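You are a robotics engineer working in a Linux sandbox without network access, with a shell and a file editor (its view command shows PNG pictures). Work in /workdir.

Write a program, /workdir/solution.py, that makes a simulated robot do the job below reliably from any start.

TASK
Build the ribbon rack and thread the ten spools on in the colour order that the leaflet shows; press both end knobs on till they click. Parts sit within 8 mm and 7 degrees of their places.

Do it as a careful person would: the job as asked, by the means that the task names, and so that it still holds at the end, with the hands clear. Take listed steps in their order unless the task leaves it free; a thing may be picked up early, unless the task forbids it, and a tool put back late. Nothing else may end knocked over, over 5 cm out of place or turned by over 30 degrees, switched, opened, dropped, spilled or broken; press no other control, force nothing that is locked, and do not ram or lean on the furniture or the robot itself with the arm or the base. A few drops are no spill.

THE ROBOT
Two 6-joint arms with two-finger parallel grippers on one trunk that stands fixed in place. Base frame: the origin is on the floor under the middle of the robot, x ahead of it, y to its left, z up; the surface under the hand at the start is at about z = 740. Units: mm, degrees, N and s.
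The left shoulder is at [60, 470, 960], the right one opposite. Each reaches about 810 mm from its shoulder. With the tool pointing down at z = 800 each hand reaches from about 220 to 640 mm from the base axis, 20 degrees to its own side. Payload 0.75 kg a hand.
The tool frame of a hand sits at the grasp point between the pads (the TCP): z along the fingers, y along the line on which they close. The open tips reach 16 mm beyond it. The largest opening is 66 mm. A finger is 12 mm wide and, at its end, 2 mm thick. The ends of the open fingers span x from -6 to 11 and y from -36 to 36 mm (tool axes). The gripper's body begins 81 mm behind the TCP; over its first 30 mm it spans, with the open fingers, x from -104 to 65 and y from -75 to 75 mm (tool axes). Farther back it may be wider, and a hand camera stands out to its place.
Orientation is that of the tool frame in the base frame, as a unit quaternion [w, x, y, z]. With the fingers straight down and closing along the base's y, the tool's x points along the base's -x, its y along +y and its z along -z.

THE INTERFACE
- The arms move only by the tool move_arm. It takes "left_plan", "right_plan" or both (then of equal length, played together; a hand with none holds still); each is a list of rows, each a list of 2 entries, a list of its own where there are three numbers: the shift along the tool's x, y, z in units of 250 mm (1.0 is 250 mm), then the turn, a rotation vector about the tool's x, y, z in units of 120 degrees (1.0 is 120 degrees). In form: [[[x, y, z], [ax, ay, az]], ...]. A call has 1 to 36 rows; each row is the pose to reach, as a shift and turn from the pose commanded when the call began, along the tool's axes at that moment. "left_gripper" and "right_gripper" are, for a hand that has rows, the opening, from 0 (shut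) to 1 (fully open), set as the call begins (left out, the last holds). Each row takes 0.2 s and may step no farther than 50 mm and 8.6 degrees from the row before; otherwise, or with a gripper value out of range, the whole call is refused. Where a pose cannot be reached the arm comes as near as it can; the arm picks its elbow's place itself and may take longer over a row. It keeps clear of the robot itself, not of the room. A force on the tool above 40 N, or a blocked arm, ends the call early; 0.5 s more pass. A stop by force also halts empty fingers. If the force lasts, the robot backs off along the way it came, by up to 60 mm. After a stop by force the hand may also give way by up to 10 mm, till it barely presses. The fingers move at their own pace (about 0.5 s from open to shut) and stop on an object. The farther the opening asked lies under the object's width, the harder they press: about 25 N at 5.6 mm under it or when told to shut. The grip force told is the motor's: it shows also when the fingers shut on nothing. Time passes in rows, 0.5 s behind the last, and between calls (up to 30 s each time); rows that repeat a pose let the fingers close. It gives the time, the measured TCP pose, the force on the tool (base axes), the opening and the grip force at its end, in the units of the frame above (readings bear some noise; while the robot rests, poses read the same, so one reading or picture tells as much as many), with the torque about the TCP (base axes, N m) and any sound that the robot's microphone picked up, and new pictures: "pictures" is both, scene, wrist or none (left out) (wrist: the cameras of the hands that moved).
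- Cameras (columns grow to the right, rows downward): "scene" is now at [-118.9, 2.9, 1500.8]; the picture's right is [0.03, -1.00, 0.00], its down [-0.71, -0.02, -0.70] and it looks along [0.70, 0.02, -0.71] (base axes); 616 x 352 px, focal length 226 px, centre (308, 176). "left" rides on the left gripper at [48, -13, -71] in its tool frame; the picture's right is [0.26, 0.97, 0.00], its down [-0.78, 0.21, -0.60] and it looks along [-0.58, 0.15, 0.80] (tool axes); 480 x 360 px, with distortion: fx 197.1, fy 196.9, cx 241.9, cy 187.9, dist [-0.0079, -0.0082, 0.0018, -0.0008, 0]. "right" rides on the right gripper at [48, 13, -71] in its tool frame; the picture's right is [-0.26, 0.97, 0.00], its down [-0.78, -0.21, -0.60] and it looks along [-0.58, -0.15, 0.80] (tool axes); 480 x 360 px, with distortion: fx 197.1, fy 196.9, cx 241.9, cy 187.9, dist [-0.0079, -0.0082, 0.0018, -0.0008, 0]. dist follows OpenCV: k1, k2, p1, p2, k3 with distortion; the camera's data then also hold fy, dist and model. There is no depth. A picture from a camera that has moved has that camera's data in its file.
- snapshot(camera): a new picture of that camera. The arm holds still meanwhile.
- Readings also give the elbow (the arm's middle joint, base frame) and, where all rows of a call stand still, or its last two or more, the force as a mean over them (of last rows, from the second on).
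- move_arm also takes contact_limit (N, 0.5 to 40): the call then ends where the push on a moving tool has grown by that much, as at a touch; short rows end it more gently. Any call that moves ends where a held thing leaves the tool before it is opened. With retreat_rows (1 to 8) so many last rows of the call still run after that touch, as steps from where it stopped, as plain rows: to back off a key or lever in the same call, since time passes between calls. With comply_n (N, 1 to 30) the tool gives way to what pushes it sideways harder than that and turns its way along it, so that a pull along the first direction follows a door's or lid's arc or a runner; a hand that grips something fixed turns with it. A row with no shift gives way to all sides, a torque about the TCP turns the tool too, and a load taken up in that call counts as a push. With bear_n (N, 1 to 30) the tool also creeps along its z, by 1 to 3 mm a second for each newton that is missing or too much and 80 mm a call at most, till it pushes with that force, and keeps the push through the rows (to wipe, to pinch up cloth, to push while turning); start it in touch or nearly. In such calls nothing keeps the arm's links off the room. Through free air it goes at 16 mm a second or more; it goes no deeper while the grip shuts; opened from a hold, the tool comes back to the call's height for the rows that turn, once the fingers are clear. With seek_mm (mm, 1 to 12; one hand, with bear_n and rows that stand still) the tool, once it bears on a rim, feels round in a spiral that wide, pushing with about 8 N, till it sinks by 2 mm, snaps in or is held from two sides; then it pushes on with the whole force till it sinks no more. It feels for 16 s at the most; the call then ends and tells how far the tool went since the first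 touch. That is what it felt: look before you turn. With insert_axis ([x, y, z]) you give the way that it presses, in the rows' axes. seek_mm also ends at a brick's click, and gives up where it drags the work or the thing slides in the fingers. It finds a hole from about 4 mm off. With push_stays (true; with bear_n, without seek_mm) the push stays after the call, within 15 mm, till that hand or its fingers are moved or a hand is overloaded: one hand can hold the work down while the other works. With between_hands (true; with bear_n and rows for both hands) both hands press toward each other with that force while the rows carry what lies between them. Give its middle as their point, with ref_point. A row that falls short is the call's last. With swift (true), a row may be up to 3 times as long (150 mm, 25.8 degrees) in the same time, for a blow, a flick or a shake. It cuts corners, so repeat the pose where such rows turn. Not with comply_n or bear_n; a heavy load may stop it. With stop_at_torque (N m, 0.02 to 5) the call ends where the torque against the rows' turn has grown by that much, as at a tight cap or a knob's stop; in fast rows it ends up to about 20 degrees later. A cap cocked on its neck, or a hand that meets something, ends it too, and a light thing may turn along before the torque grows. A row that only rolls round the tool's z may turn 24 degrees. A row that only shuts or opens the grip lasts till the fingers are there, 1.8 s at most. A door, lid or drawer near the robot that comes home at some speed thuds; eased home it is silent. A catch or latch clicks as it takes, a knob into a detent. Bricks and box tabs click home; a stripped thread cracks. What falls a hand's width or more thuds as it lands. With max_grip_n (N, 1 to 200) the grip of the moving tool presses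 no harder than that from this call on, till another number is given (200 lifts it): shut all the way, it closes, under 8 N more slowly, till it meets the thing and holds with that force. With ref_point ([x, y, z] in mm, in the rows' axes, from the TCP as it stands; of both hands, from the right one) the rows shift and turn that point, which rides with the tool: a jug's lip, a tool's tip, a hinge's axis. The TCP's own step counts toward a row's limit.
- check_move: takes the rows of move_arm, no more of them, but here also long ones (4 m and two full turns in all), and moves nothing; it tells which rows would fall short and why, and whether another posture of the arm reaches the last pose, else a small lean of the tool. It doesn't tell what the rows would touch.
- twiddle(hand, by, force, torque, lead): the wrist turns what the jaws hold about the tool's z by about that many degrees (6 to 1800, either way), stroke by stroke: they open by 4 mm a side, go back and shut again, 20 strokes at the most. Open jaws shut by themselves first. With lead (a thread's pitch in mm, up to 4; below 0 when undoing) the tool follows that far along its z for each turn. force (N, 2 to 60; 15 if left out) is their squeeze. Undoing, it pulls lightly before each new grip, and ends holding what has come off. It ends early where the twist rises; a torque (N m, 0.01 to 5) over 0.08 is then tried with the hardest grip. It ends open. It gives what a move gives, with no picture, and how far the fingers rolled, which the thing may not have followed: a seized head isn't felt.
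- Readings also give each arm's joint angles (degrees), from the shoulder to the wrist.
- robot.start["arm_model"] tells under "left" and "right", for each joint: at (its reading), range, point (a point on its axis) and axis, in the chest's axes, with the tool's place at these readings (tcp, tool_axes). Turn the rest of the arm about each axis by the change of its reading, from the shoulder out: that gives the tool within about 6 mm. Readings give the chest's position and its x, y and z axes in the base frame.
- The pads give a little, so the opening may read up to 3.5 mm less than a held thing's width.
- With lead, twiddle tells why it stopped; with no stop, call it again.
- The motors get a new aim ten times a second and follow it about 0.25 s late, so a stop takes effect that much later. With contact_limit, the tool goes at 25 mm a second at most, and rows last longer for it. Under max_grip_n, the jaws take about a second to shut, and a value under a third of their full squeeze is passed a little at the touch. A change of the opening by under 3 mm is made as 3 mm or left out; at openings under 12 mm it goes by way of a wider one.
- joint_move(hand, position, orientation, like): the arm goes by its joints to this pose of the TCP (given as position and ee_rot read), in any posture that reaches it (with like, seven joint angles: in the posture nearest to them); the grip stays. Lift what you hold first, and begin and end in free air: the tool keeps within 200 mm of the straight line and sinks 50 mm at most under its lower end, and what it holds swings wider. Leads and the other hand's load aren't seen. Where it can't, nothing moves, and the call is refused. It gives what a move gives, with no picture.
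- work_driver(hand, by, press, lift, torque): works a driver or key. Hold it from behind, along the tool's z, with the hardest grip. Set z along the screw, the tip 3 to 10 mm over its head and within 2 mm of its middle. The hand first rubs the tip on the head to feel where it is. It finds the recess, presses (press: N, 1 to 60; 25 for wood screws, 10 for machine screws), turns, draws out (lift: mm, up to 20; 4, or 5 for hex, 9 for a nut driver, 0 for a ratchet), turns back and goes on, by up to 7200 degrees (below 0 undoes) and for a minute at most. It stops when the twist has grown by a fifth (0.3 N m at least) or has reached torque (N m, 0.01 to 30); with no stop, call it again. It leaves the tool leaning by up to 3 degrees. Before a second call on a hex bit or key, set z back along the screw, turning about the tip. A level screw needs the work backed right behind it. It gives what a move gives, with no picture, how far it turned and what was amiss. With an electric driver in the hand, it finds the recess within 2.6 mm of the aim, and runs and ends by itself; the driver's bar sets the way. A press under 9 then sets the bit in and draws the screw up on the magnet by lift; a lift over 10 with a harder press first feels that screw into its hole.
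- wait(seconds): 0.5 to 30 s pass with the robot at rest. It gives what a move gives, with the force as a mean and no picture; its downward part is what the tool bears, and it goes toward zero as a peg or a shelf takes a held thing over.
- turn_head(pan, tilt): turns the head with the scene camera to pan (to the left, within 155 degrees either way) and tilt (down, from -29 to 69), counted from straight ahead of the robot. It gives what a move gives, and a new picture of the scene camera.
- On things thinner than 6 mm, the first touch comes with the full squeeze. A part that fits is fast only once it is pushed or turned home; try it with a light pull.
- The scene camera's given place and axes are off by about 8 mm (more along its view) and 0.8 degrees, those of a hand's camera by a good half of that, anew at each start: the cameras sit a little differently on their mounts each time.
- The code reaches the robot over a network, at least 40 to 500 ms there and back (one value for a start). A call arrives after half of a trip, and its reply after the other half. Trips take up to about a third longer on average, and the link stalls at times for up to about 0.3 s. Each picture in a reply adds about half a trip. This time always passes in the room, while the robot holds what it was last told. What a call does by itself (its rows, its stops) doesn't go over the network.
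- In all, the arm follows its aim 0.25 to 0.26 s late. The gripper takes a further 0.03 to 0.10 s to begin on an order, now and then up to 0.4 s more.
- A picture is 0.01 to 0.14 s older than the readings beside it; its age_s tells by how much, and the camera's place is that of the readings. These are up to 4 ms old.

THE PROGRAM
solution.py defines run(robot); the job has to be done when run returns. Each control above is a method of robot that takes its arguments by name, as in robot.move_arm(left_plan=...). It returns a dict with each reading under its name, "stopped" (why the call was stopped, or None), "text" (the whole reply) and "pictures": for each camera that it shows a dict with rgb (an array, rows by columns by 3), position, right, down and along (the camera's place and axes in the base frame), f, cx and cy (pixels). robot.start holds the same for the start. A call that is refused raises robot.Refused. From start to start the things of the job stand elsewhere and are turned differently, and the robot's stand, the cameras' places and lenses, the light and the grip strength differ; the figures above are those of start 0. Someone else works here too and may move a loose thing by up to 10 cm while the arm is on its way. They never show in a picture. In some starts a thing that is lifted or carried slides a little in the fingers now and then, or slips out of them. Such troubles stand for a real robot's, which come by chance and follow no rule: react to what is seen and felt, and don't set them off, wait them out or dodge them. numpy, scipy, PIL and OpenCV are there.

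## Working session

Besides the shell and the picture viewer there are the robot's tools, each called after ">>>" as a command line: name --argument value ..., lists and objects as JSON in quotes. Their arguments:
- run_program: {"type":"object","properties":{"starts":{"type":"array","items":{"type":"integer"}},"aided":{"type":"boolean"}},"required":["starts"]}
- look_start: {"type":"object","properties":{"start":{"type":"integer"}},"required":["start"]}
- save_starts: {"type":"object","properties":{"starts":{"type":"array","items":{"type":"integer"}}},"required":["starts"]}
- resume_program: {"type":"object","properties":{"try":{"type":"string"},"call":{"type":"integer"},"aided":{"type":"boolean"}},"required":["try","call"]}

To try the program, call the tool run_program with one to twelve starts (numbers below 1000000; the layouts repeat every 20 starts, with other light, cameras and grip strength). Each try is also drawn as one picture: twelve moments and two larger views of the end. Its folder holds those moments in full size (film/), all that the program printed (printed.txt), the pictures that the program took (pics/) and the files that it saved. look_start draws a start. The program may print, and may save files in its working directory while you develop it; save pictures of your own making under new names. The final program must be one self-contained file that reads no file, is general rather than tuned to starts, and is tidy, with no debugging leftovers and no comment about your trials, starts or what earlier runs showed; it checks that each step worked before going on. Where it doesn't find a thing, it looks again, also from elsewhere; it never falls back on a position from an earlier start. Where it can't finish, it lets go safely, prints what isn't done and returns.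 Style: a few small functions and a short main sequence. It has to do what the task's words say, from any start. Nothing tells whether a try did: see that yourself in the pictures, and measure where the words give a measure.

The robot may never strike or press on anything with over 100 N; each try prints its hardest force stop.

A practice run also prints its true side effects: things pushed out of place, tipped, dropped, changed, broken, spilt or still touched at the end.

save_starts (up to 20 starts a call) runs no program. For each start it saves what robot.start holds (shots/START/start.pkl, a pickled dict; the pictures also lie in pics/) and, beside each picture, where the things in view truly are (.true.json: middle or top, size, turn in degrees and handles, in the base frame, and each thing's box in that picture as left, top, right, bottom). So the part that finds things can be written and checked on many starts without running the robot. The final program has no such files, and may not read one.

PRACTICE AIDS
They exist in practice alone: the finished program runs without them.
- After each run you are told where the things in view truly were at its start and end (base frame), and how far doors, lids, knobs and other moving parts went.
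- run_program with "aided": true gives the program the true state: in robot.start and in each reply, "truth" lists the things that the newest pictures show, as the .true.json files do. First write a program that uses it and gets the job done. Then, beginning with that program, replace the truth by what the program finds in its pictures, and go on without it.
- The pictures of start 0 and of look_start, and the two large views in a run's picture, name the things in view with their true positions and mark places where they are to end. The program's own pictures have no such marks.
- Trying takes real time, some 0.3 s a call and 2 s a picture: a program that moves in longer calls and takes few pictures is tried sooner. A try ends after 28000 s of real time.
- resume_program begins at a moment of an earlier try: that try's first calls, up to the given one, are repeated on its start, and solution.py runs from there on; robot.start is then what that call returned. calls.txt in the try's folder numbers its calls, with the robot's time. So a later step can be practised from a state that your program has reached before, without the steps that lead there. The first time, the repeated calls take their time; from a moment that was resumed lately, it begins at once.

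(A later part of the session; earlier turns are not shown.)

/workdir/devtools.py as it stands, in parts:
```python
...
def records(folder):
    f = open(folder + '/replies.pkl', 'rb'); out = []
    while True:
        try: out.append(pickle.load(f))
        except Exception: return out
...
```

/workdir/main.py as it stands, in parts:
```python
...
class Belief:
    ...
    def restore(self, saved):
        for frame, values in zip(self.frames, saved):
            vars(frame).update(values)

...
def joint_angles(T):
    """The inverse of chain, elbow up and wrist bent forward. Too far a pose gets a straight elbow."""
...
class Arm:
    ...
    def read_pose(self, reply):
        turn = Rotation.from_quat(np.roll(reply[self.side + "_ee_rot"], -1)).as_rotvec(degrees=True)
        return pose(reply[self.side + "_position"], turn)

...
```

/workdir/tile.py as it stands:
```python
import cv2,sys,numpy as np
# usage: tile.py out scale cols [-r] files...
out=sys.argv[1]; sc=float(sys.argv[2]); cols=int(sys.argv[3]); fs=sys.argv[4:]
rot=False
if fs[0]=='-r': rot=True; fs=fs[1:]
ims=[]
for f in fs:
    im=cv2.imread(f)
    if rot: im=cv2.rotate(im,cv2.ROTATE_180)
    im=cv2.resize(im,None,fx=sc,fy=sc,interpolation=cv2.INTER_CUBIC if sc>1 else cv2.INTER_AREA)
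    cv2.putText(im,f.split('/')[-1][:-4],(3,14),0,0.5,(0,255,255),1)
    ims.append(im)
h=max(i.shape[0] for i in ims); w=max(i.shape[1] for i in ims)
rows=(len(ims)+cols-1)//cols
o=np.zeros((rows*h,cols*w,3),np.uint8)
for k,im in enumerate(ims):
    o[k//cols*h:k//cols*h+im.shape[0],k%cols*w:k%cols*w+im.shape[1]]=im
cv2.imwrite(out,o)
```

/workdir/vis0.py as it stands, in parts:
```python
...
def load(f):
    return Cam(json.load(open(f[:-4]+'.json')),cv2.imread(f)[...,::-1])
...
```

```bash
cd /workdir; cat src/h_fitting.py; cat devtools.py; cat full.py rods.py; cat show.sh
```

```text
# ---------------------------------------------------------------- leading parts in

def sideways(way):
    """Unit vectors across a way: a zero one first, then up, down and to both sides."""
    up = unit(np.cross(way, X)) * np.sign(np.cross(way, X) @ (0, .1, 1))
    return np.array([0 * up, up, -up, np.cross(way, up), np.cross(up, way)])


class Seat:
    """A part's place on another one and the straight way into it. `lead` is the part's leading point,
    which meets the way's mouth `depth` mm before the place and may be `play` mm off to go in."""

    def __init__(self, part, parent, place, way, lead, depth, play):
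        self.part, self.parent, self.local = part, parent, pose(place)
        self.way, self.lead, self.depth, self.play = way, lead * way, depth, play

    def pose(self, short=0.):
        return self.parent.pose @ self.local @ pose(-short * self.way)

    def stance(self):
        """The symmetric stance that the part is nearest to."""
        turns = inv(self.pose() @ self.part.symmetries) @ self.part.pose
        return self.part.symmetries[np.trace(turns, axis1=1, axis2=2).argmax()]

    def error(self):
        """How far the part's leading point is short of its place and to the side of its way, and the part's tilt."""
        T = inv(self.pose()) @ self.part.pose @ inv(self.stance())
        shift = (T @ (*self.lead, 1))[:3] - self.lead
        return -shift @ self.way, norm(np.cross(shift, self.way)), angle(T[:3, :3] @ self.way, self.way)

    def direction(self):
        return self.pose()[:3, :3] @ self.way

    def mouth(self):
        return (self.pose(self.depth) @ (*self.lead, 1))[:3]


def advance(arm, seat, end, shift=0 * X, look=False):
    """Moves the held part along its way until it is `end` mm short of its seat. Tells whether it got there."""
    start, stance = seat.error()[0], seat.stance()
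    shorts = np.linspace(start, end, int(abs(start - end) / 4) + 2)[1:]
    path = arm.angles_for(np.array([tool_for(arm, pose(shift) @ seat.pose(short) @ stance) for short in shorts]))
    arm.follow(path, min(start, end) > seat.depth, look=look)
    return seat.error()[0] < end + 4


def enter(bench, arm, seat):
    """Aims the held part at the mouth of its way and creeps in. After a miss it backs off and aims anew."""
    lead_in = min(12, .6 * seat.depth)
    for shift in seat.play / 2 * np.tile(sideways(seat.direction()), (2, 1))[:8]:
        for clear in (13, 8):
            advance(arm, seat, seat.depth + clear, shift, look=True)
            bench.look(arm)
        clears = np.linspace(5, -lead_in, round((5 + lead_in) / seat.play) + 1)
        entered = all(advance(arm, seat, seat.depth + clear, shift) for clear in clears)
        bench.touched()
        if entered:
            bench.belief.loosen(seat.part, SLIP / 4, axes=arm.tool.pose)
            bench.look(arm)
            if seat.error()[0] < seat.depth - lead_in / 2:
                return
        advance(arm, seat, seat.depth + 18, look=True)
        bench.belief.loosen(seat.part, SLIP / 2, axes=arm.tool.pose)
        bench.look(arm)
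    raise Failure(f"the {seat.part.name} does not go in")


def feed(arm, start, stroke, mouth, step=11):
    """Moves the tool from a pose by a stroke, in short steps. Where it catches, it backs off and tries
    again, tilted a little about the mouth of the way. Returns how much of the stroke is left."""
    way, distance = unit(stroke), norm(stroke)
    done = (arm.tool.pose - start)[:3, 3] @ way
    for side in np.vstack([1.2 * sideways(way), 2.6 * sideways(way)[1:]]):
        tilt = pose(mouth, np.cross(side, way)) @ pose(-mouth)
        gain = stride = 0
        while done < distance - 2.5 and gain >= stride / 2:
            stride = min(step, distance - done)
            arm.follow(arm.line(tilt @ pose((done + stride) * way) @ start, 4), free=False)
            gain = (arm.tool.pose - start)[:3, 3] @ way - done
            done += gain
        if done > distance - 4:
            break
        done -= 3
        arm.follow(arm.line(pose(done * way) @ start, 2), free=False)
    return distance - done


def insert(bench, seat, end):
    """Leads a part into its way until it is `end` mm short of its seat. Returns the arm, which still holds it."""
    arm = bring(bench, seat.part, [seat.pose(seat.depth + 20), seat.pose(end)])
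    enter(bench, arm, seat)
    short = seat.error()[0]
    feed(arm, tool_for(arm, seat.pose(short) @ seat.stance()), (short - end) * seat.direction(), seat.mouth())
    bench.touched()
    return arm


def withdraw(bench, arm, seat, reason):
    """Takes the held part out of its way again."""
    bench.belief.loosen(seat.part, SLIP, axes=arm.tool.pose)
    advance(arm, seat, seat.depth + 20, look=True)
    bench.look(arm)
    raise Failure(f"the {seat.part.name} {reason}")


def deposit(bench, arm, seat):
    """Eases off, and notes that the held part now rests in its way."""
    arm.relax()
    T = seat.pose(seat.error()[0])
    bench.belief.attach(seat.part, seat.parent)
    bench.belief.put(seat.part, T, spread(1, 1))


def borne(arm, slack):
    """Lowers the held part and tells whether it came to rest on something, within some slack."""
    start = arm.tool.pose
    arm.follow(arm.line(pose(-(slack + 10) * Z) @ start, 3), free=False)
    sunk = start[2, 3] - arm.tool.pose[2, 3]
    arm.follow(arm.line(pose(-slack / 2 * Z) @ start, 3), free=False)
    return sunk < slack + 6.5


# ---------------------------------------------------------------- pushing with the fingertips

@functools.cache
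def pokes():
    """Tool poses in which the shut fingertips touch the origin from the side of +y, and their costs."""
    turns = np.array(list(itertools.product(range(0, 360, 15), (0, 15, 30, 45, 60), range(0, 360, 30))))
    poses = turned(Y, turns[:, 0]) @ turned(X, 90 + turns[:, 1]) @ turned(Z, turns[:, 2])
    tips = np.array(list(itertools.product(FINGER[0][1], (-2, 2), [TIP])))
    weights = np.exp(-placed(poses, tips)[..., 1])
    return poses @ pose(-weights @ tips / weights.sum(1, keepdims=True)), (turns[:, 1] / 60) ** 2


class Poke:
    """A hand that pushes on the end face of a round part, `y` along its axis, by some stroke."""

    def __init__(self, bench, arm, part, y, stroke=0.):
        self.bench, self.arm, self.part, self.end = bench, arm, part, pose(y * Y, (y < 0) * 180 * Z)
        poses, cost = pokes()
        cost = cost + leaning_cost(self.face() @ poses)
        for out, hover, opening in ((0, 0, 0), (-stroke, 0, 0), (15, 0, 0), (15, 45, OPEN)):
            good = np.isfinite(cost)
            tools = self.face(out) @ poses[good] @ back(hover)
            cost[good] += bench.cost(arm, tools, opening, [arm.other.tool] + [part] * (not hover))
        self.cost, self.hand = cost.min(), poses[cost.argmin()]

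    def face(self, out=0.):
        """The face's pose, with its y pointing outward."""
        return self.part.pose @ self.end @ pose(out * Y)

    def tool(self, out=0.):
        return self.face(out) @ self.hand

    def offset(self):
        """Where the fingertips are, seen from the face."""
        return gap(self.arm.tool.pose @ inv(self.hand), self.face())[:3]

    def inspect(self):
        """Looks at the face through open fingers."""
        best(np.array([self.cost]))
        self.bench.travel(self.arm, self.arm.angles_for(self.tool(15) @ back(45)), opening=OPEN, look=True)
        if not self.bench.confirm(self.part):
            self.bench.travel(self.arm, self.arm.angles_for(self.tool(15) @ back(45)))

    def approach(self):
        self.arm.send([self.arm.command] * 2, opening=0)
        self.bench.slide(self.arm, self.tool(15))
        self.bench.slide(self.arm, self.tool(4), 4)
        self.arm.settle(2.5)

    def retreat(self):
        """Draws back and looks at the face again."""
        self.bench.touched()
        self.arm.follow(self.arm.line(self.tool(15), 5), free=False)
        self.bench.slide(self.arm, self.tool(15) @ back(45))
        self.arm.send([self.arm.command] * 2, opening=OPEN, look=True)
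        self.bench.look(self.arm)


def squeeze(pokes, forces):
    """Presses two faces toward each other, ever harder, and keeps the fingertips at their middles.
    Tells whether something was heard to snap."""
    aims = {poke: np.zeros(3) for poke in pokes}

    def lean(force):
        return together({poke.arm: poke.arm.leaning(
            -force * poke.face()[:3, 1], poke.face()[:3, 3], poke.arm.angles_for(poke.face() @ pose(aim) @ poke.hand))
            for poke, aim in aims.items()})

    heard = ""
    for force in forces:
        heard += lean(force)
        drifts = [poke.offset() * (1, 0, 1) for poke in pokes]
        if "snap" in heard or "click" in heard or norm(drifts, axis=1).max() > 7:
            break
        for poke, drift in zip(pokes, drifts):
            aims[poke] -= drift
    heard += lean(force / 2)
    aims = {poke: 2 * Y for poke in pokes}
    lean(0)
    return "snap" in heard or "click" in heard


# ---------------------------------------------------------------- the steps of the leaflet

def fit_upright(bench):
    seat = Seat(bench.upright, bench.base, SLOT_FLOOR * Z, -Z, 0, BASE_TOP - SLOT_FLOOR, 2)
    arm = insert(bench, seat, 0)
    arm.press(6 * seat.direction(), bench.upright.middle())
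    if seat.error()[0] > 4:
        withdraw(bench, arm, seat, "jams in the slot")
    deposit(bench, arm, seat)
    let_go(bench, arm)
    bench.confirm(bench.upright)
    if seat.error()[0] > 3 or seat.error()[2] > 2.5:
        raise Failure("the upright is not down in its slot")


def hang(bench, rod, out, doubt):
    """Puts a rod where it hangs in its hole, with its head `out` mm from the upright."""
    pivot = bench.upright.pose @ pose((np.sign(rod.local[0, 3]) * HOLES[1], 0, HOLE_HEIGHT))
    droop, tilt = (1.7, .4) if rod.threaded else (.7, .9)
    bench.belief.put(rod, pivot @ turned(X, droop) @ pose((UPRIGHT_HALF + max(out, 0)) * Y), spread(.1, .01))
    bench.belief.loosen(rod, spread((.1, doubt, .2), (tilt, 0, tilt)), axes=pivot)


def sticking_out(rod):
    return rod.local[1, 3] - UPRIGHT_HALF


def push_home(bench, rod):
    """Pushes a rod in until its head meets the upright. The rods slide freely, so this is done more than once."""
    arm = bench.left
    if arm.held:
        hand_over(bench, arm, [])
    bench.park(arm.other)
    bench.belief.loosen(rod, spread((0, 3, 0), 0))
    poke = Poke(bench, arm, rod, HEAD_LENGTH, sticking_out(rod))
    poke.inspect()
    if sticking_out(rod) > 1:
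        poke.approach()
        start = poke.tool(4)
        hang(bench, rod, 0, 0)
        left = feed(arm, start, (poke.tool() - start)[:3, 3], rod.pose[:3, 3] - 60 * rod.pose[:3, 1])
        arm.press(-3 * poke.face()[:3, 1], poke.face()[:3, 3])
        arm.relax()
        hang(bench, rod, left - 2, 1.5)
        poke.retreat()
    if sticking_out(rod) > 3:
        raise Failure("a rod does not go all the way in")


def fit_rod(bench, rod, x):
    if rod.parent is not bench.upright:
        seat = Seat(rod, bench.upright, (x, UPRIGHT_HALF, HOLE_HEIGHT), -Y, ROD_LENGTH, ROD_LENGTH, 2.7)
        arm = insert(bench, seat, 72)
        if seat.error()[0] > ROD_LENGTH - 25:
            withdraw(bench, arm, seat, "catches in its hole")
        deposit(bench, arm, seat)
        let_go(bench, arm)
        bench.confirm(rod)
    push_home(bench, rod)


def shove(bench, rod, end):
    """Allows for a rod and its spools having been pushed along by something that came to `end` mm from its head."""
    hang(bench, rod, sticking_out(rod) + .7, 2)
    for spool in reversed(rod.threaded):
        middle = min(-spool.local[1, 3], end - SPOOL_WIDTH / 2)
        bench.belief.put(spool, rod.pose @ pose((0, -middle, -3.3)), spread((.3, 1.5, .2), (2, .1, 2)))
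        end = middle - SPOOL_WIDTH / 2


def thread(bench, seat, rods, slack, end=0):
    """Threads a part on the ends of rods and feels that they bear it. Returns the arm, which is yet to let go."""
    arm = insert(bench, seat, end)
    if seat.error()[0] > 7 or not borne(arm, slack):
        for rod in rods:
            hang(bench, rod, sticking_out(rod) + seat.depth / 2, seat.depth / 2)
        withdraw(bench, arm, seat, "missed the rod")
    deposit(bench, arm, seat)
    return arm


def fit_spool(bench, rod, spool):
    if spool.parent is not rod:
        if sticking_out(rod) > 6:
            push_home(bench, rod)
        arm = thread(bench, Seat(spool, rod, (18 - ROD_LENGTH) * Y, Y, SPOOL_WIDTH / 2, 28, 5), [rod], 3.3)
        rod.threaded.append(spool)
        shove(bench, rod, ROD_LENGTH)
        let_go(bench, arm)
    bench.confirm(spool)


def fit_tie(bench):
    if bench.tie.parent is not bench.upright:
        for rod in bench.rods:
            push_home(bench, rod)
        tips = np.mean([(rod.local @ (0, -ROD_LENGTH, 0, 1))[:3] for rod in bench.rods], axis=0)
        depth = KNOB_BORE + 2 * TIE_HALF + 1
        seat = Seat(bench.tie, bench.upright, tips + (depth - TIE_HALF) * Y, Y, TIE_HALF, depth, 3.5)
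        arm = thread(bench, seat, bench.rods, 1.8)
        for rod in bench.rods:
            shove(bench, rod, ROD_LENGTH - depth + seat.error()[0])
        bench.belief.put(bench.tie, pose(-1.8 * Z) @ bench.tie.pose, spread(1, 1.5))
        let_go(bench, arm)
    bench.confirm(bench.tie)


def fit_knob(bench, rod, knob):
    if knob.parent is not rod:
        push_home(bench, rod)
        seat = Seat(knob, rod, (KNOB_BORE - KNOB_HALF - ROD_LENGTH) * Y, Y, KNOB_HALF, KNOB_BORE, 3.5)
        arm = thread(bench, seat, [rod], 1.5, -1)
        hang(bench, rod, sticking_out(rod) + 2, 2)
        bench.belief.put(knob, pose(-Z) @ seat.pose(1), spread(1, 2))
        bench.belief.loosen(bench.tie, spread((0, 1.5, 0), (1, 0, 1.5)))
        let_go(bench, arm)
        bench.confirm(knob)
    pair = [Poke(bench, bench.left, rod, HEAD_LENGTH), Poke(bench, bench.right, knob, -KNOB_HALF)]
    for poke in pair:
        poke.inspect()
    for poke in pair:
        poke.approach()
    snapped = squeeze(pair, np.arange(2, 35, 2.5))
    for poke in reversed(pair):
        poke.retreat()
    if not snapped:
        raise Failure("a knob did not click")
"""Development helpers: recording, overlays, replay, checkpoints."""
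import sys, os, pickle, time, glob, traceback, copy
import numpy as np, cv2
np.set_printoptions(suppress=True, precision=2, linewidth=200)
import re
STD = re.compile(r'^(time|left_|right_|chest|head pan|left joints allow|right joints allow)')
def notes(r): return ' | '.join(l for l in r.get('text', '').split('\n') if not STD.match(l))
def pack(r):
    r = dict(r); r['pictures'] = {k: dict(p, rgb=cv2.imencode('.png', p['rgb'])[1]) for k, p in r.get('pictures', {}).items()}
    return r
def unpack(r):
    r = dict(r); r['pictures'] = {k: dict(p, rgb=cv2.imdecode(p['rgb'], 1)) for k, p in r.get('pictures', {}).items()}
    return r
class Recorder:
    def __init__(s, robot, first=0):
        s.robot, s.start, s.Refused, s.calls = robot, robot.start, robot.Refused, first
        s.file = open('replies.pkl', 'wb'); pickle.dump(('start', {}, pack(robot.start)), s.file); s.reply = robot.start
    def __getattr__(s, name):
        f = getattr(s.robot, name)
        def call(**kw):
            try: r = f(**kw)
            except s.Refused as e:
                print('REFUSED', name, e); raise
            s.calls += 1; s.reply = r
            pickle.dump((name, kw, pack(r)), s.file); s.file.flush()
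            if name != 'snapshot' and (notes(r) or r.get('stopped')): log(f'  [{s.calls}] {name}', {k: v for k, v in kw.items() if 'plan' not in k}, r.get('stopped'), '::', notes(r)[:400])
            return r
        return call
def records(folder):
    f = open(folder + '/replies.pkl', 'rb'); out = []
    while True:
        try: out.append(pickle.load(f))
        except Exception: return out
def overlay(m, fit, name, s=2):
    p = fit.picture
    im = cv2.resize(p.rgb.astype(np.uint8)[..., ::-1], None, fx=s, fy=s, interpolation=cv2.INTER_CUBIC)
    try:
        e = m.Edges(p, fit.belief.bodies(), list(fit.agreement)); e.match(np.full(len(e.owner), 2.))
        good = (e.weights > 0) & (np.linalg.norm(e.found - e.pixels, axis=1) < 1)
        for u, g in zip(e.pixels, good):
            cv2.circle(im, tuple(np.round(((u + .5) * s - .5) * 16).astype(int)), 14, (0, 255, 0) if g else (0, 0, 255), -1, cv2.LINE_AA, 4)
    except Exception as ex: print('overlay', ex)
    if 'head' not in p.camera.name: im = cv2.rotate(im, cv2.ROTATE_180)
    cv2.imwrite(name, im, [cv2.IMWRITE_JPEG_QUALITY, 88])
def brief(fit):
    return ' '.join(f'{b.name.split()[0]}:{n}/{a:.2f}/{fit.colour.get(b, -1):.2f}{"" if b in fit.present else "!" if b in fit.absent else "?"}' for b, (n, a) in fit.agreement.items() if b in fit.absent or b.name == 'kit' or b in FOCUS or 'hand' in getattr(b.parent, 'name', ''))
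FOCUS = []

def instrument(m, rec):
    """Logs looks, failures and lags of a run."""
    os.makedirs('ov', exist_ok=True); os.makedirs('ck', exist_ok=True); lags = []
    observe = m.Bench.observe
    def obs(self, shot, camera):
        t = time.time(); fit = observe(self, shot, camera)
        log(f'[{rec.calls}] {camera.name} {time.time()-t:.1f}s', brief(fit)); overlay(m, fit, f'ov/{rec.calls:03d}.jpg')
        for arm in self.arms:
            if arm.held: log('    held', arm.held.local[:3, 3].round(1), arm.held.local[:3, 1].round(3) * 57.3, 'base', m.gap(self.base.local, np.eye(4))[[0,1,5]].round(1), 'upr', m.gap(self.upright.local, np.eye(4))[[1,3]].round(1))
        checkpoint(self, 'ck/%03d' % rec.calls)
        return fit
    m.Bench.observe = obs
    follow = m.Arm.follow
    def fol(self, path, *a, **kw):
        before = self.angles; ok = follow(self, path, *a, **kw)
        lags.append((self.side, before, self.aim, self.command, self.angles, self.direction.copy(), self.moved.copy(), ok, len(path)))
        pickle.dump(lags, open('lags.pkl', 'wb'))
        log(f'   [{rec.calls}] {self.side[0]} n{len(path)} miss', (self.pose_at(self.angles)[:3, 3] - self.pose_at(self.aim)[:3, 3]).round(1), 'q', self.angles.round(), 'F', self.force, 'open', self.opening)
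        return ok
    m.Arm.follow = fol
    pick = m.pick
    def pk(bench, part, *a, **k):
        FOCUS[:] = [part]; log('== pick', part.name); return pick(bench, part, *a, **k)
    m.pick = pk
    advance = m.advance
    def adv(arm, seat, end, *a, **k):
        r = advance(arm, seat, end, *a, **k)
        T = np.linalg.inv(seat.pose()) @ seat.part.pose @ np.linalg.inv(seat.stance())
        log(f'  advance to {end - seat.depth:.0f}: at {seat.error()[0] - seat.depth:.1f}', np.delete((T @ (*seat.lead, 1))[:3] - seat.lead, abs(seat.way).argmax()).round(1), 'tilt', m.gap(T, np.eye(4))[3:].round(1), 'F', arm.force, '' if r else 'BLOCKED')
        return r
    m.advance = adv
    def wrap(owner, name, before=None, after=None):
        f = getattr(owner, name)
        def g(*a, **k):
            n, t = rec.calls, time.time()
            if before: before(*a, **k)
            try: r = f(*a, **k)
            except m.Failure as e:
                if not getattr(e, 'told', 0): e.told = 1; log(f'!! [{rec.calls}] FAILURE in {name}: {e} @', [x.name for x in traceback.extract_tb(e.__traceback__) if x.name not in ('g', 'fol', 'adv', 'ch', 'pk')])
                raise
            if after: log(f'  [{n}-{rec.calls}] {name}', after(r, *a, **k))
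            return r
        setattr(owner, name, g)
    def focus(part, text): FOCUS[:] = [part]; log(text, part.name)
    wrap(m, 'feed', after=lambda r, arm, start, stroke, *a: f'{np.linalg.norm(stroke):.0f}: left {r:.1f}')
    wrap(m, 'borne', after=lambda r, arm, slack: r)
    wrap(m, 'squeeze', after=lambda r, *a: r)
    wrap(m, 'grasp', after=lambda r, bench, arm, part, *a: (arm.side, arm.opening))
    wrap(m, 'hand_over', lambda bench, giver, goals: log('== hand over', giver.held.name), lambda r, *a: r.side)
    wrap(m, 'put_down', lambda bench, arm: log('== put down', arm.held.name))
    wrap(m, 'push_home', lambda bench, rod: focus(rod, '== push home'), lambda r, bench, rod: round(m.sticking_out(rod), 1))
    wrap(m.Bench, 'find', lambda bench, part: focus(part, '== find'), lambda r, bench, part: m.gap(part.pose, bench.kit.pose))
    wrap(m.Bench, 'locate', after=lambda r, bench, part, *a: (m.gap(r[0], bench.kit.pose), round(r[1], 2)))
    wrap(m.Bench, 'confirm', lambda bench, part: FOCUS.__setitem__(slice(None), [part]), lambda r, bench, part: (part.name, r, m.gap(part.local, np.eye(4))))
    wrap(m.Poke, 'approach', after=lambda r, poke: (poke.arm.side, round(poke.cost, 1), poke.tool()[:3, 2], poke.offset()))
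    wrap(m, 'recover', lambda bench: log('== recover'))
    together = m.together
    def tog(commands):
        r = together(commands); log(f'  [{rec.calls}] together', repr(r), *[(arm.force, m.gap(arm.tool.pose, arm.pose_at(arm.aim))[:3]) for arm in commands]); return r
    m.together = tog
    for name in [n for n in dir(m) if n.startswith('fit_') or n == 'survey']:
        def before(bench, *a, name=name):
            checkpoint(bench, f'step{rec.calls:03d}'); log('#####', name, *[getattr(x, 'name', x) for x in a], 'time', rec.reply['time'])
        wrap(m, name, before)
    choose = m.choose
    def ch(bench, part, *a, **k):
        t = time.time(); r = choose(bench, part, *a, **k); log(f'  choose {time.time() - t:.1f}s', r[0].side, 'tool z', (part.pose @ r[1])[:3, 2], 'x', (part.pose @ r[1])[:3, 0], 'at', r[1][:3, 3]); return r
    m.choose = ch
def log(*a):
    with open('log.txt', 'a') as f: print(*a, file=f)
def checkpoint(bench, name, **extra):
    rec = bench.robot; pics = bench.pictures
    for o in [bench] + bench.arms: o.robot = None
    bench.pictures = []
    pickle.dump((rec.calls, bench, extra), open(f'{name}.pkl' if '/' in name else f'ck_{name}.pkl', 'wb'))
    bench.pictures = pics
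    for o in [bench] + bench.arms: o.robot = rec
    if '/' not in name: log('## checkpoint', name, 'call', rec.calls)
def restore(path, rec=None):
    calls, bench, extra = pickle.load(open('/workdir/runs/' + path, 'rb'))
    if rec: rec.calls = calls
    for o in [bench] + bench.arms: o.robot = rec
    bench.arms[1].other, bench.arms[0].other = bench.arms
    return bench
def refresh(m, bench):
    """Gives the parts of an old checkpoint their present models."""
    k = bench.kit
    new = [(bench.upright, m.make_upright(k)), (bench.tie, m.make_tie(k))] + [(r, m.make_rod(k, (0, 0, 0))) for r in bench.rods] + [(r, m.make_knob(k, (0, 0, 0))) for r in bench.knobs] + [(s, m.make_spool(k, c)) for c, s in bench.spools.items()]
    new += [(bench.base, m.Part('base', k, np.eye(4), m.base_shapes())), (k, m.Part('kit', None, np.eye(4), m.kit_shapes() + m.base_shapes()))]
    for old, part in new:
        for key, value in vars(part).items():
            if key not in ('parent', 'local', 'name'): setattr(old, key, value)
    k.shapes = m.kit_shapes(); bench.room.shapes = m.room_shapes()
    for arm in bench.arms: arm.tool.shapes = m.hand_shapes(round(arm.opening))
    return bench
def looks(m, run):
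    """Yields (call, bench after the look, picture) of a run."""
    folder = glob.glob('/workdir/runs/' + run + '*')[0]; R = records(folder); cks = sorted(glob.glob(folder + '/ck/*.pkl'))
    calls = [int(os.path.basename(c)[:-4]) for c in cks]
    with_pictures = [k for k, r in enumerate(R) if k and r[2]['pictures']]
    first = calls[0] - with_pictures[0]
    for call, ck in zip(calls, cks):
        bench = restore(ck.split('/runs/')[1]); r = unpack(R[call - first][2])
        for arm in bench.arms:
            if arm.side in r['pictures']: yield call, bench, m.Picture(r['pictures'][arm.side], arm.camera)
import sys; sys.path.insert(0, '/workdir')
from devtools import *
import main as m
def run(robot):
    rec = Recorder(robot); instrument(m, rec)
    m.run(rec)
    log('END', rec.calls, rec.reply['time'])
import sys; sys.path.insert(0, '/workdir')
from devtools import *
import main as m
def run(robot):
    rec = Recorder(robot); instrument(m, rec)
    leaflet = m.leaflet; m.leaflet = lambda bench: leaflet(bench)[:4]
    m.run(rec)
    log('END', rec.calls, rec.reply['time'])
#!/bin/sh
# show.sh RUN_startN [from-pattern] [lines]
cd /workdir; sed -n "/${2:-.}/,\$p" runs/$1/log.txt | grep -v "^   \[\|checkpoint${X:+\|$X}" | sed 's/np.float64//g; s/array//g; s/  */ /g' | cut -c1-${W:-160} | head -${3:-80}; grep -A30 Traceback runs/$1/printed.txt | tail -8
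```

```bash
cd /workdir; ls runs | tail -8; sed -n '/##### fit_upright/,$p' runs/033*start9/log.txt | sed 's/np.float64//g; s/array//g; s/  */ /g' | cut -c1-150 | sed -n 14,75p
```

```text
031_start8
032_start0
033_start0
033_start1
033_start17
033_start19
033_start5
033_start9
[22] left camera 0.1s kit:34/1.00/0.64 upright:63/0.92/0.89
 held [12. -0.5 72.4] [-0.06 57.3 0.06] base [-0.2 0. 0. ] upr [-0.5 0.1]
 [23] l n8 miss [-3.1 -2.9 -7.6] q [-33. 56. 39. 5. 80. -34.] F [-15.8 10.3 -3.7] open 41.9
[23] left camera 0.2s kit:77/0.82/0.73 upright:63/0.87/0.78
 held [12. 0.2 72.5] [-0.17 57.3 -0.4 ] base [-0.2 0. 0. ] upr [0.2 0.2]
 [24] l n1 miss [-3.7 -1.7 -7.6] q [-33. 55. 41. 5. 78. -35.] F [ 20.6 -13.3 -4.6] open 41.9
 advance to 13: at 5.4 [-4.8 -1.1] tilt [ 0.4 0.8 -0.1] F [ 20.6 -13.3 -4.6] 
[24] left camera 0.2s kit:71/0.76/0.85 upright:63/0.81/0.91
 held [12. 0.5 72.5] [-0.23 57.3 -0.63] base [-0.2 0. 0. ] upr [0.5 0.3]
 [25] l n1 miss [-2.1 -0. -4.3] q [-33. 55. 43. 5. 76. -35.] F [ 20.6 -13.9 -5. ] open 41.9
 advance to 8: at 3.7 [-2.4 0.1] tilt [ 0.1 0.3 -0. ] F [ 20.6 -13.9 -5. ] 
[25] left camera 0.2s kit:73/0.88/0.85 upright:63/0.79/0.92
 held [11.8 0.7 72.5] [-0.23 57.3 -0.74] base [-0.2 0. 0. ] upr [0.7 0.3]
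 [26] l n1 miss [-2. 2.3 -2.8] q [-32. 55. 43. 5. 76. -35.] F [-6.3 2.3 -1.9] open 41.9
 advance to 5: at 2.2 [-2.5 2.8] tilt [0.3 0.4 0.4] F [-6.3 2.3 -1.9] 
 [27] l n1 miss [ 0.1 1.7 -1.5] q [-32. 55. 43. 5. 76. -34.] F [-2.1 0.3 -1.3] open 41.9
 advance to 3: at 1.3 [-0. 1.9] tilt [0.2 0.1 0.1] F [-2.1 0.3 -1.3] 
 [28] l n1 miss [ 0.6 1.6 -0.3] q [-32. 55. 42. 5. 76. -34.] F [-17.1 11.9 0.7] open 41.9
 advance to 1: at 0.4 [0.5 1.8] tilt [0.2 0.1 0.1] F [-17.1 11.9 0.7] 
 [29] l n1 miss [0.6 1.6 1.8] q [-32. 55. 42. 5. 76. -34.] F [-7. 6.2 4.3] open 41.9
 advance to -1: at 0.4 [0.5 2. ] tilt [ 0.3 0.1 -0. ] F [-7. 6.2 4.3] 
 [30] l n1 miss [0.6 1.5 3.9] q [-32. 55. 42. 5. 76. -34.] F [-8.2 4.9 5.4] open 41.9
 advance to -4: at 0.4 [0.6 2. ] tilt [ 0.4 -0. -0. ] F [-8.2 4.9 5.4] 
 [31] l n2 miss [0.8 1.2 5.6] q [-32. 55. 43. 5. 76. -34.] F [ 7.6 -4.2 11.2] open 41.9
 advance to -6: at -0.1 [1. 1.6] tilt [ 0.3 -0.2 -0.3] F [ 7.6 -4.2 11.2] BLOCKED
 [32] l n5 miss [-0.4 -2.9 0.3] q [-33. 55. 40. 5. 79. -34.] F [ 0.5 0.5 -8. ] open 41.9
 advance to 18: at 18.2 [-0.5 -3.1] tilt [-0.2 0.1 -0.2] F [ 0.5 0.5 -8. ] 
[32] left camera 0.3s kit:98/0.88/0.85 upright:63/0.84/0.93
 held [12.3 1.1 72.3] [ 0.06 57.3 -1.09] base [-0. -0.1 -0. ] upr [ 1.1 -0.2]
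 [33] l n2 miss [-1.3 -1. -3.1] q [-32. 54. 42. 5. 77. -34.] F [-2.1 0.7 -0.9] open 41.9
 advance to 13: at 9.8 [-1.6 0.4] tilt [0.3 0.2 0. ] F [-2.1 0.7 -0.9] 
[33] left camera 0.2s kit:84/0.88/0.85 upright:63/0.86/0.92
 held [12.2 1.1 72.3] [ 0.06 57.3 -1.15] base [ 0. -0. -0.] upr [ 1.1 -0.2]
 [34] l n1 miss [-1.4 0.8 -2.3] q [-32. 54. 43. 4. 76. -34.] F [ 14.2 -10.2 -6.7] open 41.9
 advance to 8: at 5.6 [-2.1 2.1] tilt [ 0.3 0.5 -0.1] F [ 14.2 -10.2 -6.7] 
[34] left camera 0.2s kit:77/0.82/0.85 upright:63/0.83/0.91
 held [12. 1.2 72.2] [ 0. 57.3 -1.2] base [-0. -0. -0.] upr [ 1.2 -0.2]
 [35] l n1 miss [-0.7 0.3 -0.4] q [-32. 54. 43. 4. 75. -34.] F [ 20. -13.5 -5. ] open 41.9
 advance to 5: at 4.6 [-0.8 1.3] tilt [ 0.1 0. -0.1] F [ 20. -13.5 -5. ] 
 [36] l n1 miss [1.1 0.4 0.6] q [-32. 54. 44. 4. 75. -34.] F [-5.3 2.6 -1.3] open 41.9
 advance to 3: at 3.5 [1.3 0.9] tilt [-0.4 -0.2 -0.1] F [-5.3 2.6 -1.3] 
 [37] l n1 miss [ 1. -0.4 -0.7] q [-32. 55. 42. 4. 76. -34.] F [-16.3 10.6 -3. ] open 41.9
 advance to 1: at 0.0 [0.8 0.9] tilt [ 0.2 0.2 -0.2] F [-16.3 10.6 -3. ] 
 [38] l n1 miss [-1.2 -0.9 0.5] q [-32. 55. 43. 5. 75. -34.] F [ 20.2 -12.1 -5.6] open 41.9
 advance to -1: at -0.9 [-1.5 0.5] tilt [ 0.3 0.2 -0.1] F [ 20.2 -12.1 -5.6] 
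 [39] l n1 miss [-0.8 -0.6 3. ] q [-32. 55. 43. 4. 75. -34.] F [ 4.7 -4.8 -5.3] open 41.9
 advance to -4: at -0.5 [-1.2 0.5] tilt [0. 0.3 0.1] F [ 4.7 -4.8 -5.3] 
 [40] l n2 miss [ 0.3 -0.5 4.3] q [-32. 55. 44. 4. 75. -34.] F [-12. 6.1 1.2] open 41.9
 advance to -6: at -1.4 [0.3 0.4] tilt [-0.1 -0.1 0.1] F [-12. 6.1 1.2] BLOCKED
 [41] l n5 miss [ 1.5 -2.3 1.8] q [-32. 54. 41. 5. 77. -34.] F [16.8 -9.7 -5.7] open 41.9
 advance to 18: at 19.8 [ 2.3 -2.7] tilt [-0.3 -0.6 0.3] F [16.8 -9.7 -5.7] 
[41] left camera 0.4s kit:111/0.91/0.85 upright:63/0.89/0.92
 held [11.9 1.3 72.3] [ 0.06 57.3 -1.26] base [-0.1 -0.2 -0. ] upr [ 1.3 -0.3]
 [42] l n2 miss [-0.2 1.3 -0. ] q [-32. 54. 41. 4. 78. -34.] F [ 0.8 -2. -0.3] open 41.9
 advance to 13: at 13.0 [-0.3 0.4] tilt [0. 0.1 0.2] F [ 0.8 -2. -0.3] 
[42] left camera 0.2s kit:88/0.88/0.85 upright:63/0.90/0.91
 held [11.9 1.4 72.3] [ 0.06 57.3 -1.26] base [-0. -0.2 -0. ] upr [ 1.4 -0.2]
 [43] l n2 miss [-1.9 -1.5 -0.9] q [-33. 55. 42. 4. 77. -34.] F [ 1.1 0.2 -0.2] open 41.9
 advance to 8: at 7.1 [-2. -2.5] tilt [ 0. 0.1 -0.4] F [ 1.1 0.2 -0.2] 
[43] left camera 0.2s kit:87/0.82/0.86 upright:63/0.84/0.92
 held [11.7 1.3 72.3] [ 0.06 57.3 -1.26] base [ 0. -0.2 -0. ] upr [ 1.3 -0.2]
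 [44] l n1 miss [-0.9 0.7 -1.7] q [-32. 55. 42. 4. 76. -34.] F [-2.7 1.1 -0.3] open 41.9
```

```bash
cd /workdir; cat > t41.py <<'E'
import pickle, numpy as np, sys
np.set_printoptions(suppress=True, precision=2, linewidth=200, floatmode='fixed', sign=' ')
L = pickle.load(open(f'runs/{sys.argv[1]}/lags.pkl','rb'))
a,b=int(sys.argv[2]),int(sys.argv[3])
for k,(side,before,aim,cmd,ang,dirn,moved,ok,n) in list(enumerate(L))[a:b]:
    print(k,side[0],n,' | '.join(f'{"-0+"[dirn[j]+1] if moved[j] else " "} mv{ang[j]-before[j]:6.2f} lag{cmd[j]-ang[j]:6.2f} e{ang[j]-aim[j]:6.2f}' for j in (0,1,2,4)))
E
python t41.py 033_start9 17 52
```

```text
17 l 5   mv -0.06 lag -0.37 e -0.05 | - mv -2.34 lag -3.06 e  0.94 | - mv -3.25 lag -0.67 e -0.42 | + mv  6.41 lag -0.31 e  0.32
18 l 8 - mv -8.88 lag -0.18 e -0.36 | + mv 11.46 lag -1.32 e  0.96 | - mv-22.20 lag -0.50 e -0.49 | + mv 11.51 lag -0.46 e  0.40
19 l 1 + mv  0.18 lag  0.59 e -0.31 | - mv -0.40 lag -3.18 e  0.62 | + mv  2.12 lag -0.31 e  0.16 | - mv -1.81 lag -0.30 e  0.16
20 l 1 + mv  0.29 lag  0.50 e -0.10 | - mv -0.79 lag -2.69 e -0.11 | + mv  1.90 lag -1.23 e  1.02 | - mv -1.93 lag  0.44 e -0.62
21 l 1 + mv  0.19 lag  0.40 e  0.05 | + mv  0.03 lag -0.42 e -0.22 | - mv  0.27 lag -1.70 e  0.91 |   mv -0.04 lag  0.48 e -0.10
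22 l 1   mv  0.07 lag  0.33 e  0.12 | + mv  0.26 lag -0.50 e -0.05 | - mv -0.30 lag -1.45 e  0.38 | - mv -0.40 lag  0.16 e -0.19
23 l 1 - mv  0.02 lag -0.53 e  0.13 | + mv  0.21 lag -0.59 e  0.06 | - mv -0.24 lag -1.15 e -0.07 | - mv  0.02 lag -0.14 e  0.15
24 l 1 - mv -0.03 lag -0.55 e  0.10 |   mv  0.07 lag -0.67 e  0.03 | + mv -0.14 lag -0.07 e -0.42 | - mv  0.13 lag -0.61 e  0.59
25 l 1 - mv -0.06 lag -0.49 e  0.04 | + mv -0.02 lag -0.46 e -0.09 | + mv  0.05 lag  0.09 e -0.58 | - mv -0.06 lag -0.87 e  0.85
26 l 2   mv  0.00 lag -0.49 e  0.04 | + mv -0.07 lag -0.29 e -0.26 | + mv  0.23 lag  0.05 e -0.55 | - mv -0.34 lag -0.84 e  0.82
27 l 5 - mv -0.24 lag -0.26 e -0.19 | - mv -0.32 lag -3.16 e  0.41 | - mv -2.92 lag -0.35 e -0.85 | + mv  3.19 lag -0.57 e  0.40
28 l 2 + mv  0.15 lag  0.63 e -0.21 | + mv -0.46 lag -0.97 e  0.41 | + mv  2.52 lag -0.27 e -0.23 | - mv -2.10 lag -0.25 e  0.23
29 l 1 + mv  0.24 lag  0.49 e  0.02 | - mv  0.05 lag -2.97 e  0.22 | + mv  0.68 lag -0.37 e -0.04 | - mv -0.52 lag -0.46 e  0.38
30 l 1   mv  0.01 lag  0.48 e -0.02 |   mv -0.16 lag -2.81 e -0.16 | + mv  0.60 lag -0.78 e  0.39 | - mv -0.87 lag -0.01 e -0.16
31 l 1   mv  0.19 lag  0.29 e  0.17 | + mv  0.05 lag -0.50 e -0.22 | - mv  0.15 lag -1.52 e  0.32 | - mv -0.65 lag  0.36 e -0.49
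32 l 1 - mv -0.16 lag -0.46 e  0.01 | + mv  0.97 lag -1.29 e  0.65 | - mv -1.27 lag -0.17 e -1.15 | + mv  0.90 lag -0.88 e  0.71
33 l 1   mv -0.19 lag -0.26 e -0.19 | - mv -0.44 lag -2.95 e  0.11 | + mv  1.03 lag -0.22 e -0.32 | - mv -0.50 lag -0.52 e  0.51
34 l 1 + mv  0.13 lag  0.55 e -0.06 |   mv  0.02 lag -2.96 e  0.01 | + mv -0.12 lag  0.09 e -0.64 | - mv  0.07 lag -0.90 e  0.89
35 l 2 + mv  0.04 lag  0.52 e -0.02 | + mv -0.06 lag -0.74 e -0.16 | + mv  0.33 lag -0.04 e -0.50 | - mv -0.62 lag -0.58 e  0.57
36 l 5 - mv -0.22 lag -0.30 e -0.15 | - mv -0.67 lag -2.84 e  0.01 | - mv -2.70 lag -0.77 e -0.28 | + mv  2.78 lag  0.06 e -0.40
37 l 2 + mv  0.17 lag  0.40 e  0.09 | + mv  0.42 lag -0.67 e -0.23 | + mv  0.38 lag -0.98 e  0.43 | - mv  0.14 lag  0.13 e -0.14
38 l 2 - mv -0.27 lag -0.25 e -0.20 | + mv  0.18 lag -0.61 e -0.20 | + mv  0.77 lag -1.27 e  0.55 | - mv -1.01 lag  0.32 e -0.30
39 l 1 + mv  0.24 lag  0.42 e  0.04 | + mv  0.21 lag -0.44 e -0.28 | - mv  0.33 lag -1.90 e  0.86 |   mv -0.40 lag  0.72 e -0.52
40 l 1   mv  0.06 lag  0.37 e  0.10 | + mv  0.70 lag -0.94 e  0.33 | - mv -0.74 lag -1.21 e -0.12 | + mv  0.04 lag -0.19 e -0.15
41 l 1 - mv  0.02 lag -0.49 e  0.12 | - mv -0.37 lag -2.71 e -0.13 | + mv  0.66 lag -1.26 e  0.32 | - mv -0.26 lag  0.20 e -0.10
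42 l 1 - mv -0.19 lag -0.34 e -0.07 | + mv  0.21 lag -0.73 e -0.02 | - mv -0.32 lag -1.07 e -0.21 | - mv  0.18 lag -0.27 e  0.39
43 l 1 + mv  0.14 lag  0.38 e  0.07 | + mv  0.22 lag -0.85 e  0.10 | + mv -0.09 lag -0.56 e -0.51 | - mv -0.32 lag -0.26 e  0.38
44 l 1 - mv -0.01 lag -0.48 e  0.06 |   mv -0.11 lag -0.74 e -0.11 | + mv  0.25 lag -0.62 e -0.45 | - mv -0.25 lag -0.32 e  0.44
45 l 2 - mv  0.01 lag -0.49 e  0.06 | + mv -0.01 lag -0.51 e -0.23 | + mv  0.05 lag -0.47 e -0.60 | - mv -0.03 lag -0.59 e  0.71
46 l 6   mv -0.35 lag -0.13 e -0.36 | - mv -0.40 lag -3.44 e  0.65 | - mv -2.74 lag -0.39 e -0.89 | + mv  3.24 lag -0.54 e  0.23
47 l 1 + mv  0.34 lag  0.49 e -0.05 | - mv -0.27 lag -2.94 e  0.14 | + mv  0.73 lag -0.38 e -0.69 | - mv -0.95 lag -0.16 e  0.28
48 l 2 + mv  0.23 lag  0.31 e  0.15 | + mv -0.13 lag -0.56 e -0.19 | + mv  1.89 lag -1.41 e  0.61 | - mv -1.39 lag  0.38 e -0.33
49 l 1 - mv -0.26 lag -0.34 e -0.08 | + mv  0.51 lag -0.88 e  0.21 | - mv -0.03 lag -1.47 e  0.19 | - mv  0.15 lag -0.15 e  0.29
50 l 1 + mv -0.00 lag  0.49 e -0.09 | - mv  0.21 lag -3.18 e  0.33 |   mv -0.84 lag -0.64 e -0.87 | - mv -0.15 lag -0.39 e  0.46
51 l 1 + mv  0.23 lag  0.30 e  0.14 | - mv -0.22 lag -2.99 e  0.01 | + mv  0.21 lag -0.17 e -0.87 | - mv -0.50 lag -0.32 e  0.26
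```

```bash
cd /workdir; cat > t42.py <<'E'
from devtools import *
import main as m
np.set_printoptions(suppress=True, precision=2, linewidth=200, floatmode='fixed', sign=' ')
R = records('runs/033_start9'); L = pickle.load(open('runs/033_start9/lags.pkl','rb'))
b = restore('033_start9/ck/022.pkl'); arm=b.left
for k in range(23,41):
    name,kw,r = R[k]
    q = np.delete(r['left_joint angles'],2); a = m.joint_angles(np.linalg.inv(arm.origin) @ arm.read_pose(r))
    l = min(L, key=lambda l: abs(l[4]-a).sum())
    print(k, q, 'ik-q', a-q, 'cmd-a', l[3]-a, np.round(r['time'],1))
print(r['left_position'], r['left_ee_rot'], r['left_joint angles'])
E
python t42.py
```

```text
23 [33.00 55.60 38.80 -5.50 80.10 34.50] ik-q [-66.00   0.10  -0.17  10.98   0.10 -68.98] cmd-a [-0.18 -1.32 -0.50  0.32 -0.46 -0.40] 96.7
24 [32.80 55.20 41.00 -5.20 78.20 34.70] ik-q [-65.62   0.11  -0.25  10.36   0.18 -69.46] cmd-a [ 0.59 -3.18 -0.31 -0.12 -0.30 -0.11] 98.2
25 [32.50 54.50 42.70 -5.00 76.50 34.80] ik-q [-65.03   0.02  -0.05  10.00  -0.05 -69.50] cmd-a [ 0.50 -2.69 -1.23  0.03  0.44 -0.18] 99.8
26 [32.30 54.60 42.90 -5.00 76.50 34.80] ik-q [-64.64  -0.06   0.03   9.97  -0.09 -69.65] cmd-a [ 0.40 -0.42 -1.70  0.07  0.48 -0.02] 101.2
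27 [32.30 54.60 42.90 -5.00 75.80 34.40] ik-q [-64.57   0.20  -0.27   9.95   0.21 -68.85] cmd-a [ 0.33 -0.50 -1.45  0.09  0.16  0.34] 102.3
28 [32.30 55.00 42.40 -5.00 76.10 34.40] ik-q [-64.55   0.02  -0.01   9.94  -0.06 -68.83] cmd-a [-0.53 -0.59 -1.15  0.09 -0.14  0.31] 103.5
29 [32.30 55.00 42.40 -5.10 76.20 34.40] ik-q [-64.58   0.09  -0.15  10.14  -0.03 -68.76] cmd-a [-0.55 -0.67 -0.07 -0.00 -0.61  0.24] 104.7
30 [32.30 55.00 42.30 -5.10 76.20 34.40] ik-q [-64.64   0.07  -0.00  10.31  -0.09 -68.86] cmd-a [-0.49 -0.46  0.09 -0.17 -0.87  0.34] 105.8
31 [32.30 54.90 42.70 -5.10 75.70 34.20] ik-q [-64.64   0.10  -0.17  10.27   0.07 -68.44] cmd-a [-0.49 -0.29  0.05 -0.43 -0.84  0.12] 107.1
32 [32.60 54.70 39.50 -4.60 79.10 34.20] ik-q [-65.18  -0.02   0.12   9.22  -0.14 -68.44] cmd-a [-0.26 -3.16 -0.35  0.09 -0.57  0.12] 109.1
33 [32.40 54.30 42.00 -4.80 77.10 34.00] ik-q [-64.83  -0.08   0.14   9.59  -0.24 -68.05] cmd-a [ 0.63 -0.97 -0.27 -0.08 -0.25  0.61] 111.0
34 [32.20 54.30 42.80 -4.50 76.50 33.70] ik-q [-64.39  -0.04   0.02   8.97  -0.16 -67.39] cmd-a [ 0.49 -2.97 -0.37 -0.05 -0.46  0.25] 112.6
35 [32.20 54.10 43.30 -4.50 75.70 33.70] ik-q [-64.39   0.01   0.12   8.98  -0.23 -67.44] cmd-a [ 0.48 -2.81 -0.78 -0.06 -0.01  0.29] 114.2
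36 [32.00 54.10 43.70 -4.20 74.80 33.50] ik-q [-64.00   0.05  -0.13   8.40   0.03 -67.14] cmd-a [ 0.29 -0.50 -1.52  0.22  0.36  0.19] 115.3
37 [32.10 55.10 42.40 -4.40 75.70 33.50] ik-q [-64.26   0.03  -0.09   8.90   0.02 -67.08] cmd-a [-0.46 -1.29 -0.17  0.33 -0.88  0.14] 116.4
38 [32.30 54.60 43.40 -4.60 75.20 33.90] ik-q [-64.65   0.09  -0.07   9.24   0.02 -67.86] cmd-a [-0.26 -2.95 -0.22  0.19 -0.52 -0.39] 117.5
39 [32.20 54.60 43.50 -4.40 75.10 34.00] ik-q [-64.42   0.10  -0.29   8.77   0.19 -68.00] cmd-a [ 0.55 -2.96  0.09  0.46 -0.90 -0.35] 118.7
40 [32.10 54.70 43.50 -4.40 74.80 34.00] ik-q [-64.29  -0.06   0.04   8.87  -0.13 -68.02] cmd-a [ 0.52 -0.74 -0.04  0.36 -0.58 -0.33] 120.0
[576.5, 162.8, 844.7] [0.073, -0.008, 0.997, -0.002] [32.1, 54.7, 0.0, 43.5, -4.4, 74.8, 34.0]
```

```bash
cd /workdir; W=200 ./show.sh 033_start5 . 24; python tile.py view/a.png 0.5 2 $(ls runs/033_start5/ov/*.jpg | sed -n 2,5p)
```

```text
##### survey time 0.0
[5] head camera 0.6s kit:1235/0.75/0.52
[6] right camera 1.3s kit:865/0.56/0.63 green:89/0.08/0.18! black:93/0.02/0.23! orange:80/0.05/0.15! purple:55/0.02/0.16! grey:46/0.09/0.41!
[7] right camera 0.6s kit:542/0.66/0.72 green:88/0.11/0.32! black:91/0.13/0.42! orange:15/0.67/0.25! purple:65/0.12/0.22! teal:89/0.11/0.31! yellow:69/0.19/0.28! blue:55/0.16/0.22! red:46/0.09/0.27!
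[8] right camera 0.4s kit:803/0.51/0.64 green:15/0.33/0.23! black:45/0.20/0.42! orange:62/0.13/0.24! purple:15/0.20/0.11! teal:81/0.09/0.20! grey:82/0.16/0.52! blue:85/0.16/0.12! red:15/0.00/0.11! pin
[10] left camera 0.7s kit:696/0.51/0.68 teal:48/0.17/0.27! grey:73/0.11/0.55! yellow:53/0.13/0.31! blue:62/0.19/0.22! red:58/0.17/0.28! pink:57/0.21/0.21!
[11] left camera 0.6s kit:514/0.61/0.72
[12] left camera 1.8s kit:668/0.38/0.60? knob:26/0.19/0.17! orange:36/0.22/0.14! purple:20/0.15/0.13! teal:36/0.36/0.20! yellow:24/0.42/0.19! blue:32/0.19/0.18!
[13] left camera 0.4s kit:482/0.38/0.58?
!! [13] FAILURE in survey: the kit is not to be seen @ ['survey']
== recover
##### survey time 56.7
[20] head camera 1.9s kit:1226/0.76/0.52
[21] right camera 0.7s kit:966/0.81/0.72
[22] right camera 0.8s kit:531/0.84/0.78
[23] right camera 0.4s kit:771/0.82/0.76
[25] left camera 0.3s kit:714/0.79/0.76
[26] left camera 0.4s kit:577/0.85/0.57
[27] left camera 0.3s kit:331/0.59/0.55
[28] left camera 0.7s kit:850/0.80/0.54 green:25/0.92/0.10! orange:41/0.46/0.21! purple:20/0.90/0.17! teal:32/0.59/0.22! grey:51/0.22/0.42! blue:27/0.56/0.21! red:23/0.78/0.24! pink:18/0.28/0.30!
== find upright
 [28-28] locate (([ 4.07, 94.56, -1.45, 1.01, 1.34, -0.32]), (0.85))
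[29] left camera 0.4s kit:576/0.85/0.73 upright:165/0.81/0.77
 [28-29] find [ 4.75 92.67 0.47 0.39 0.01 -0.07]
```

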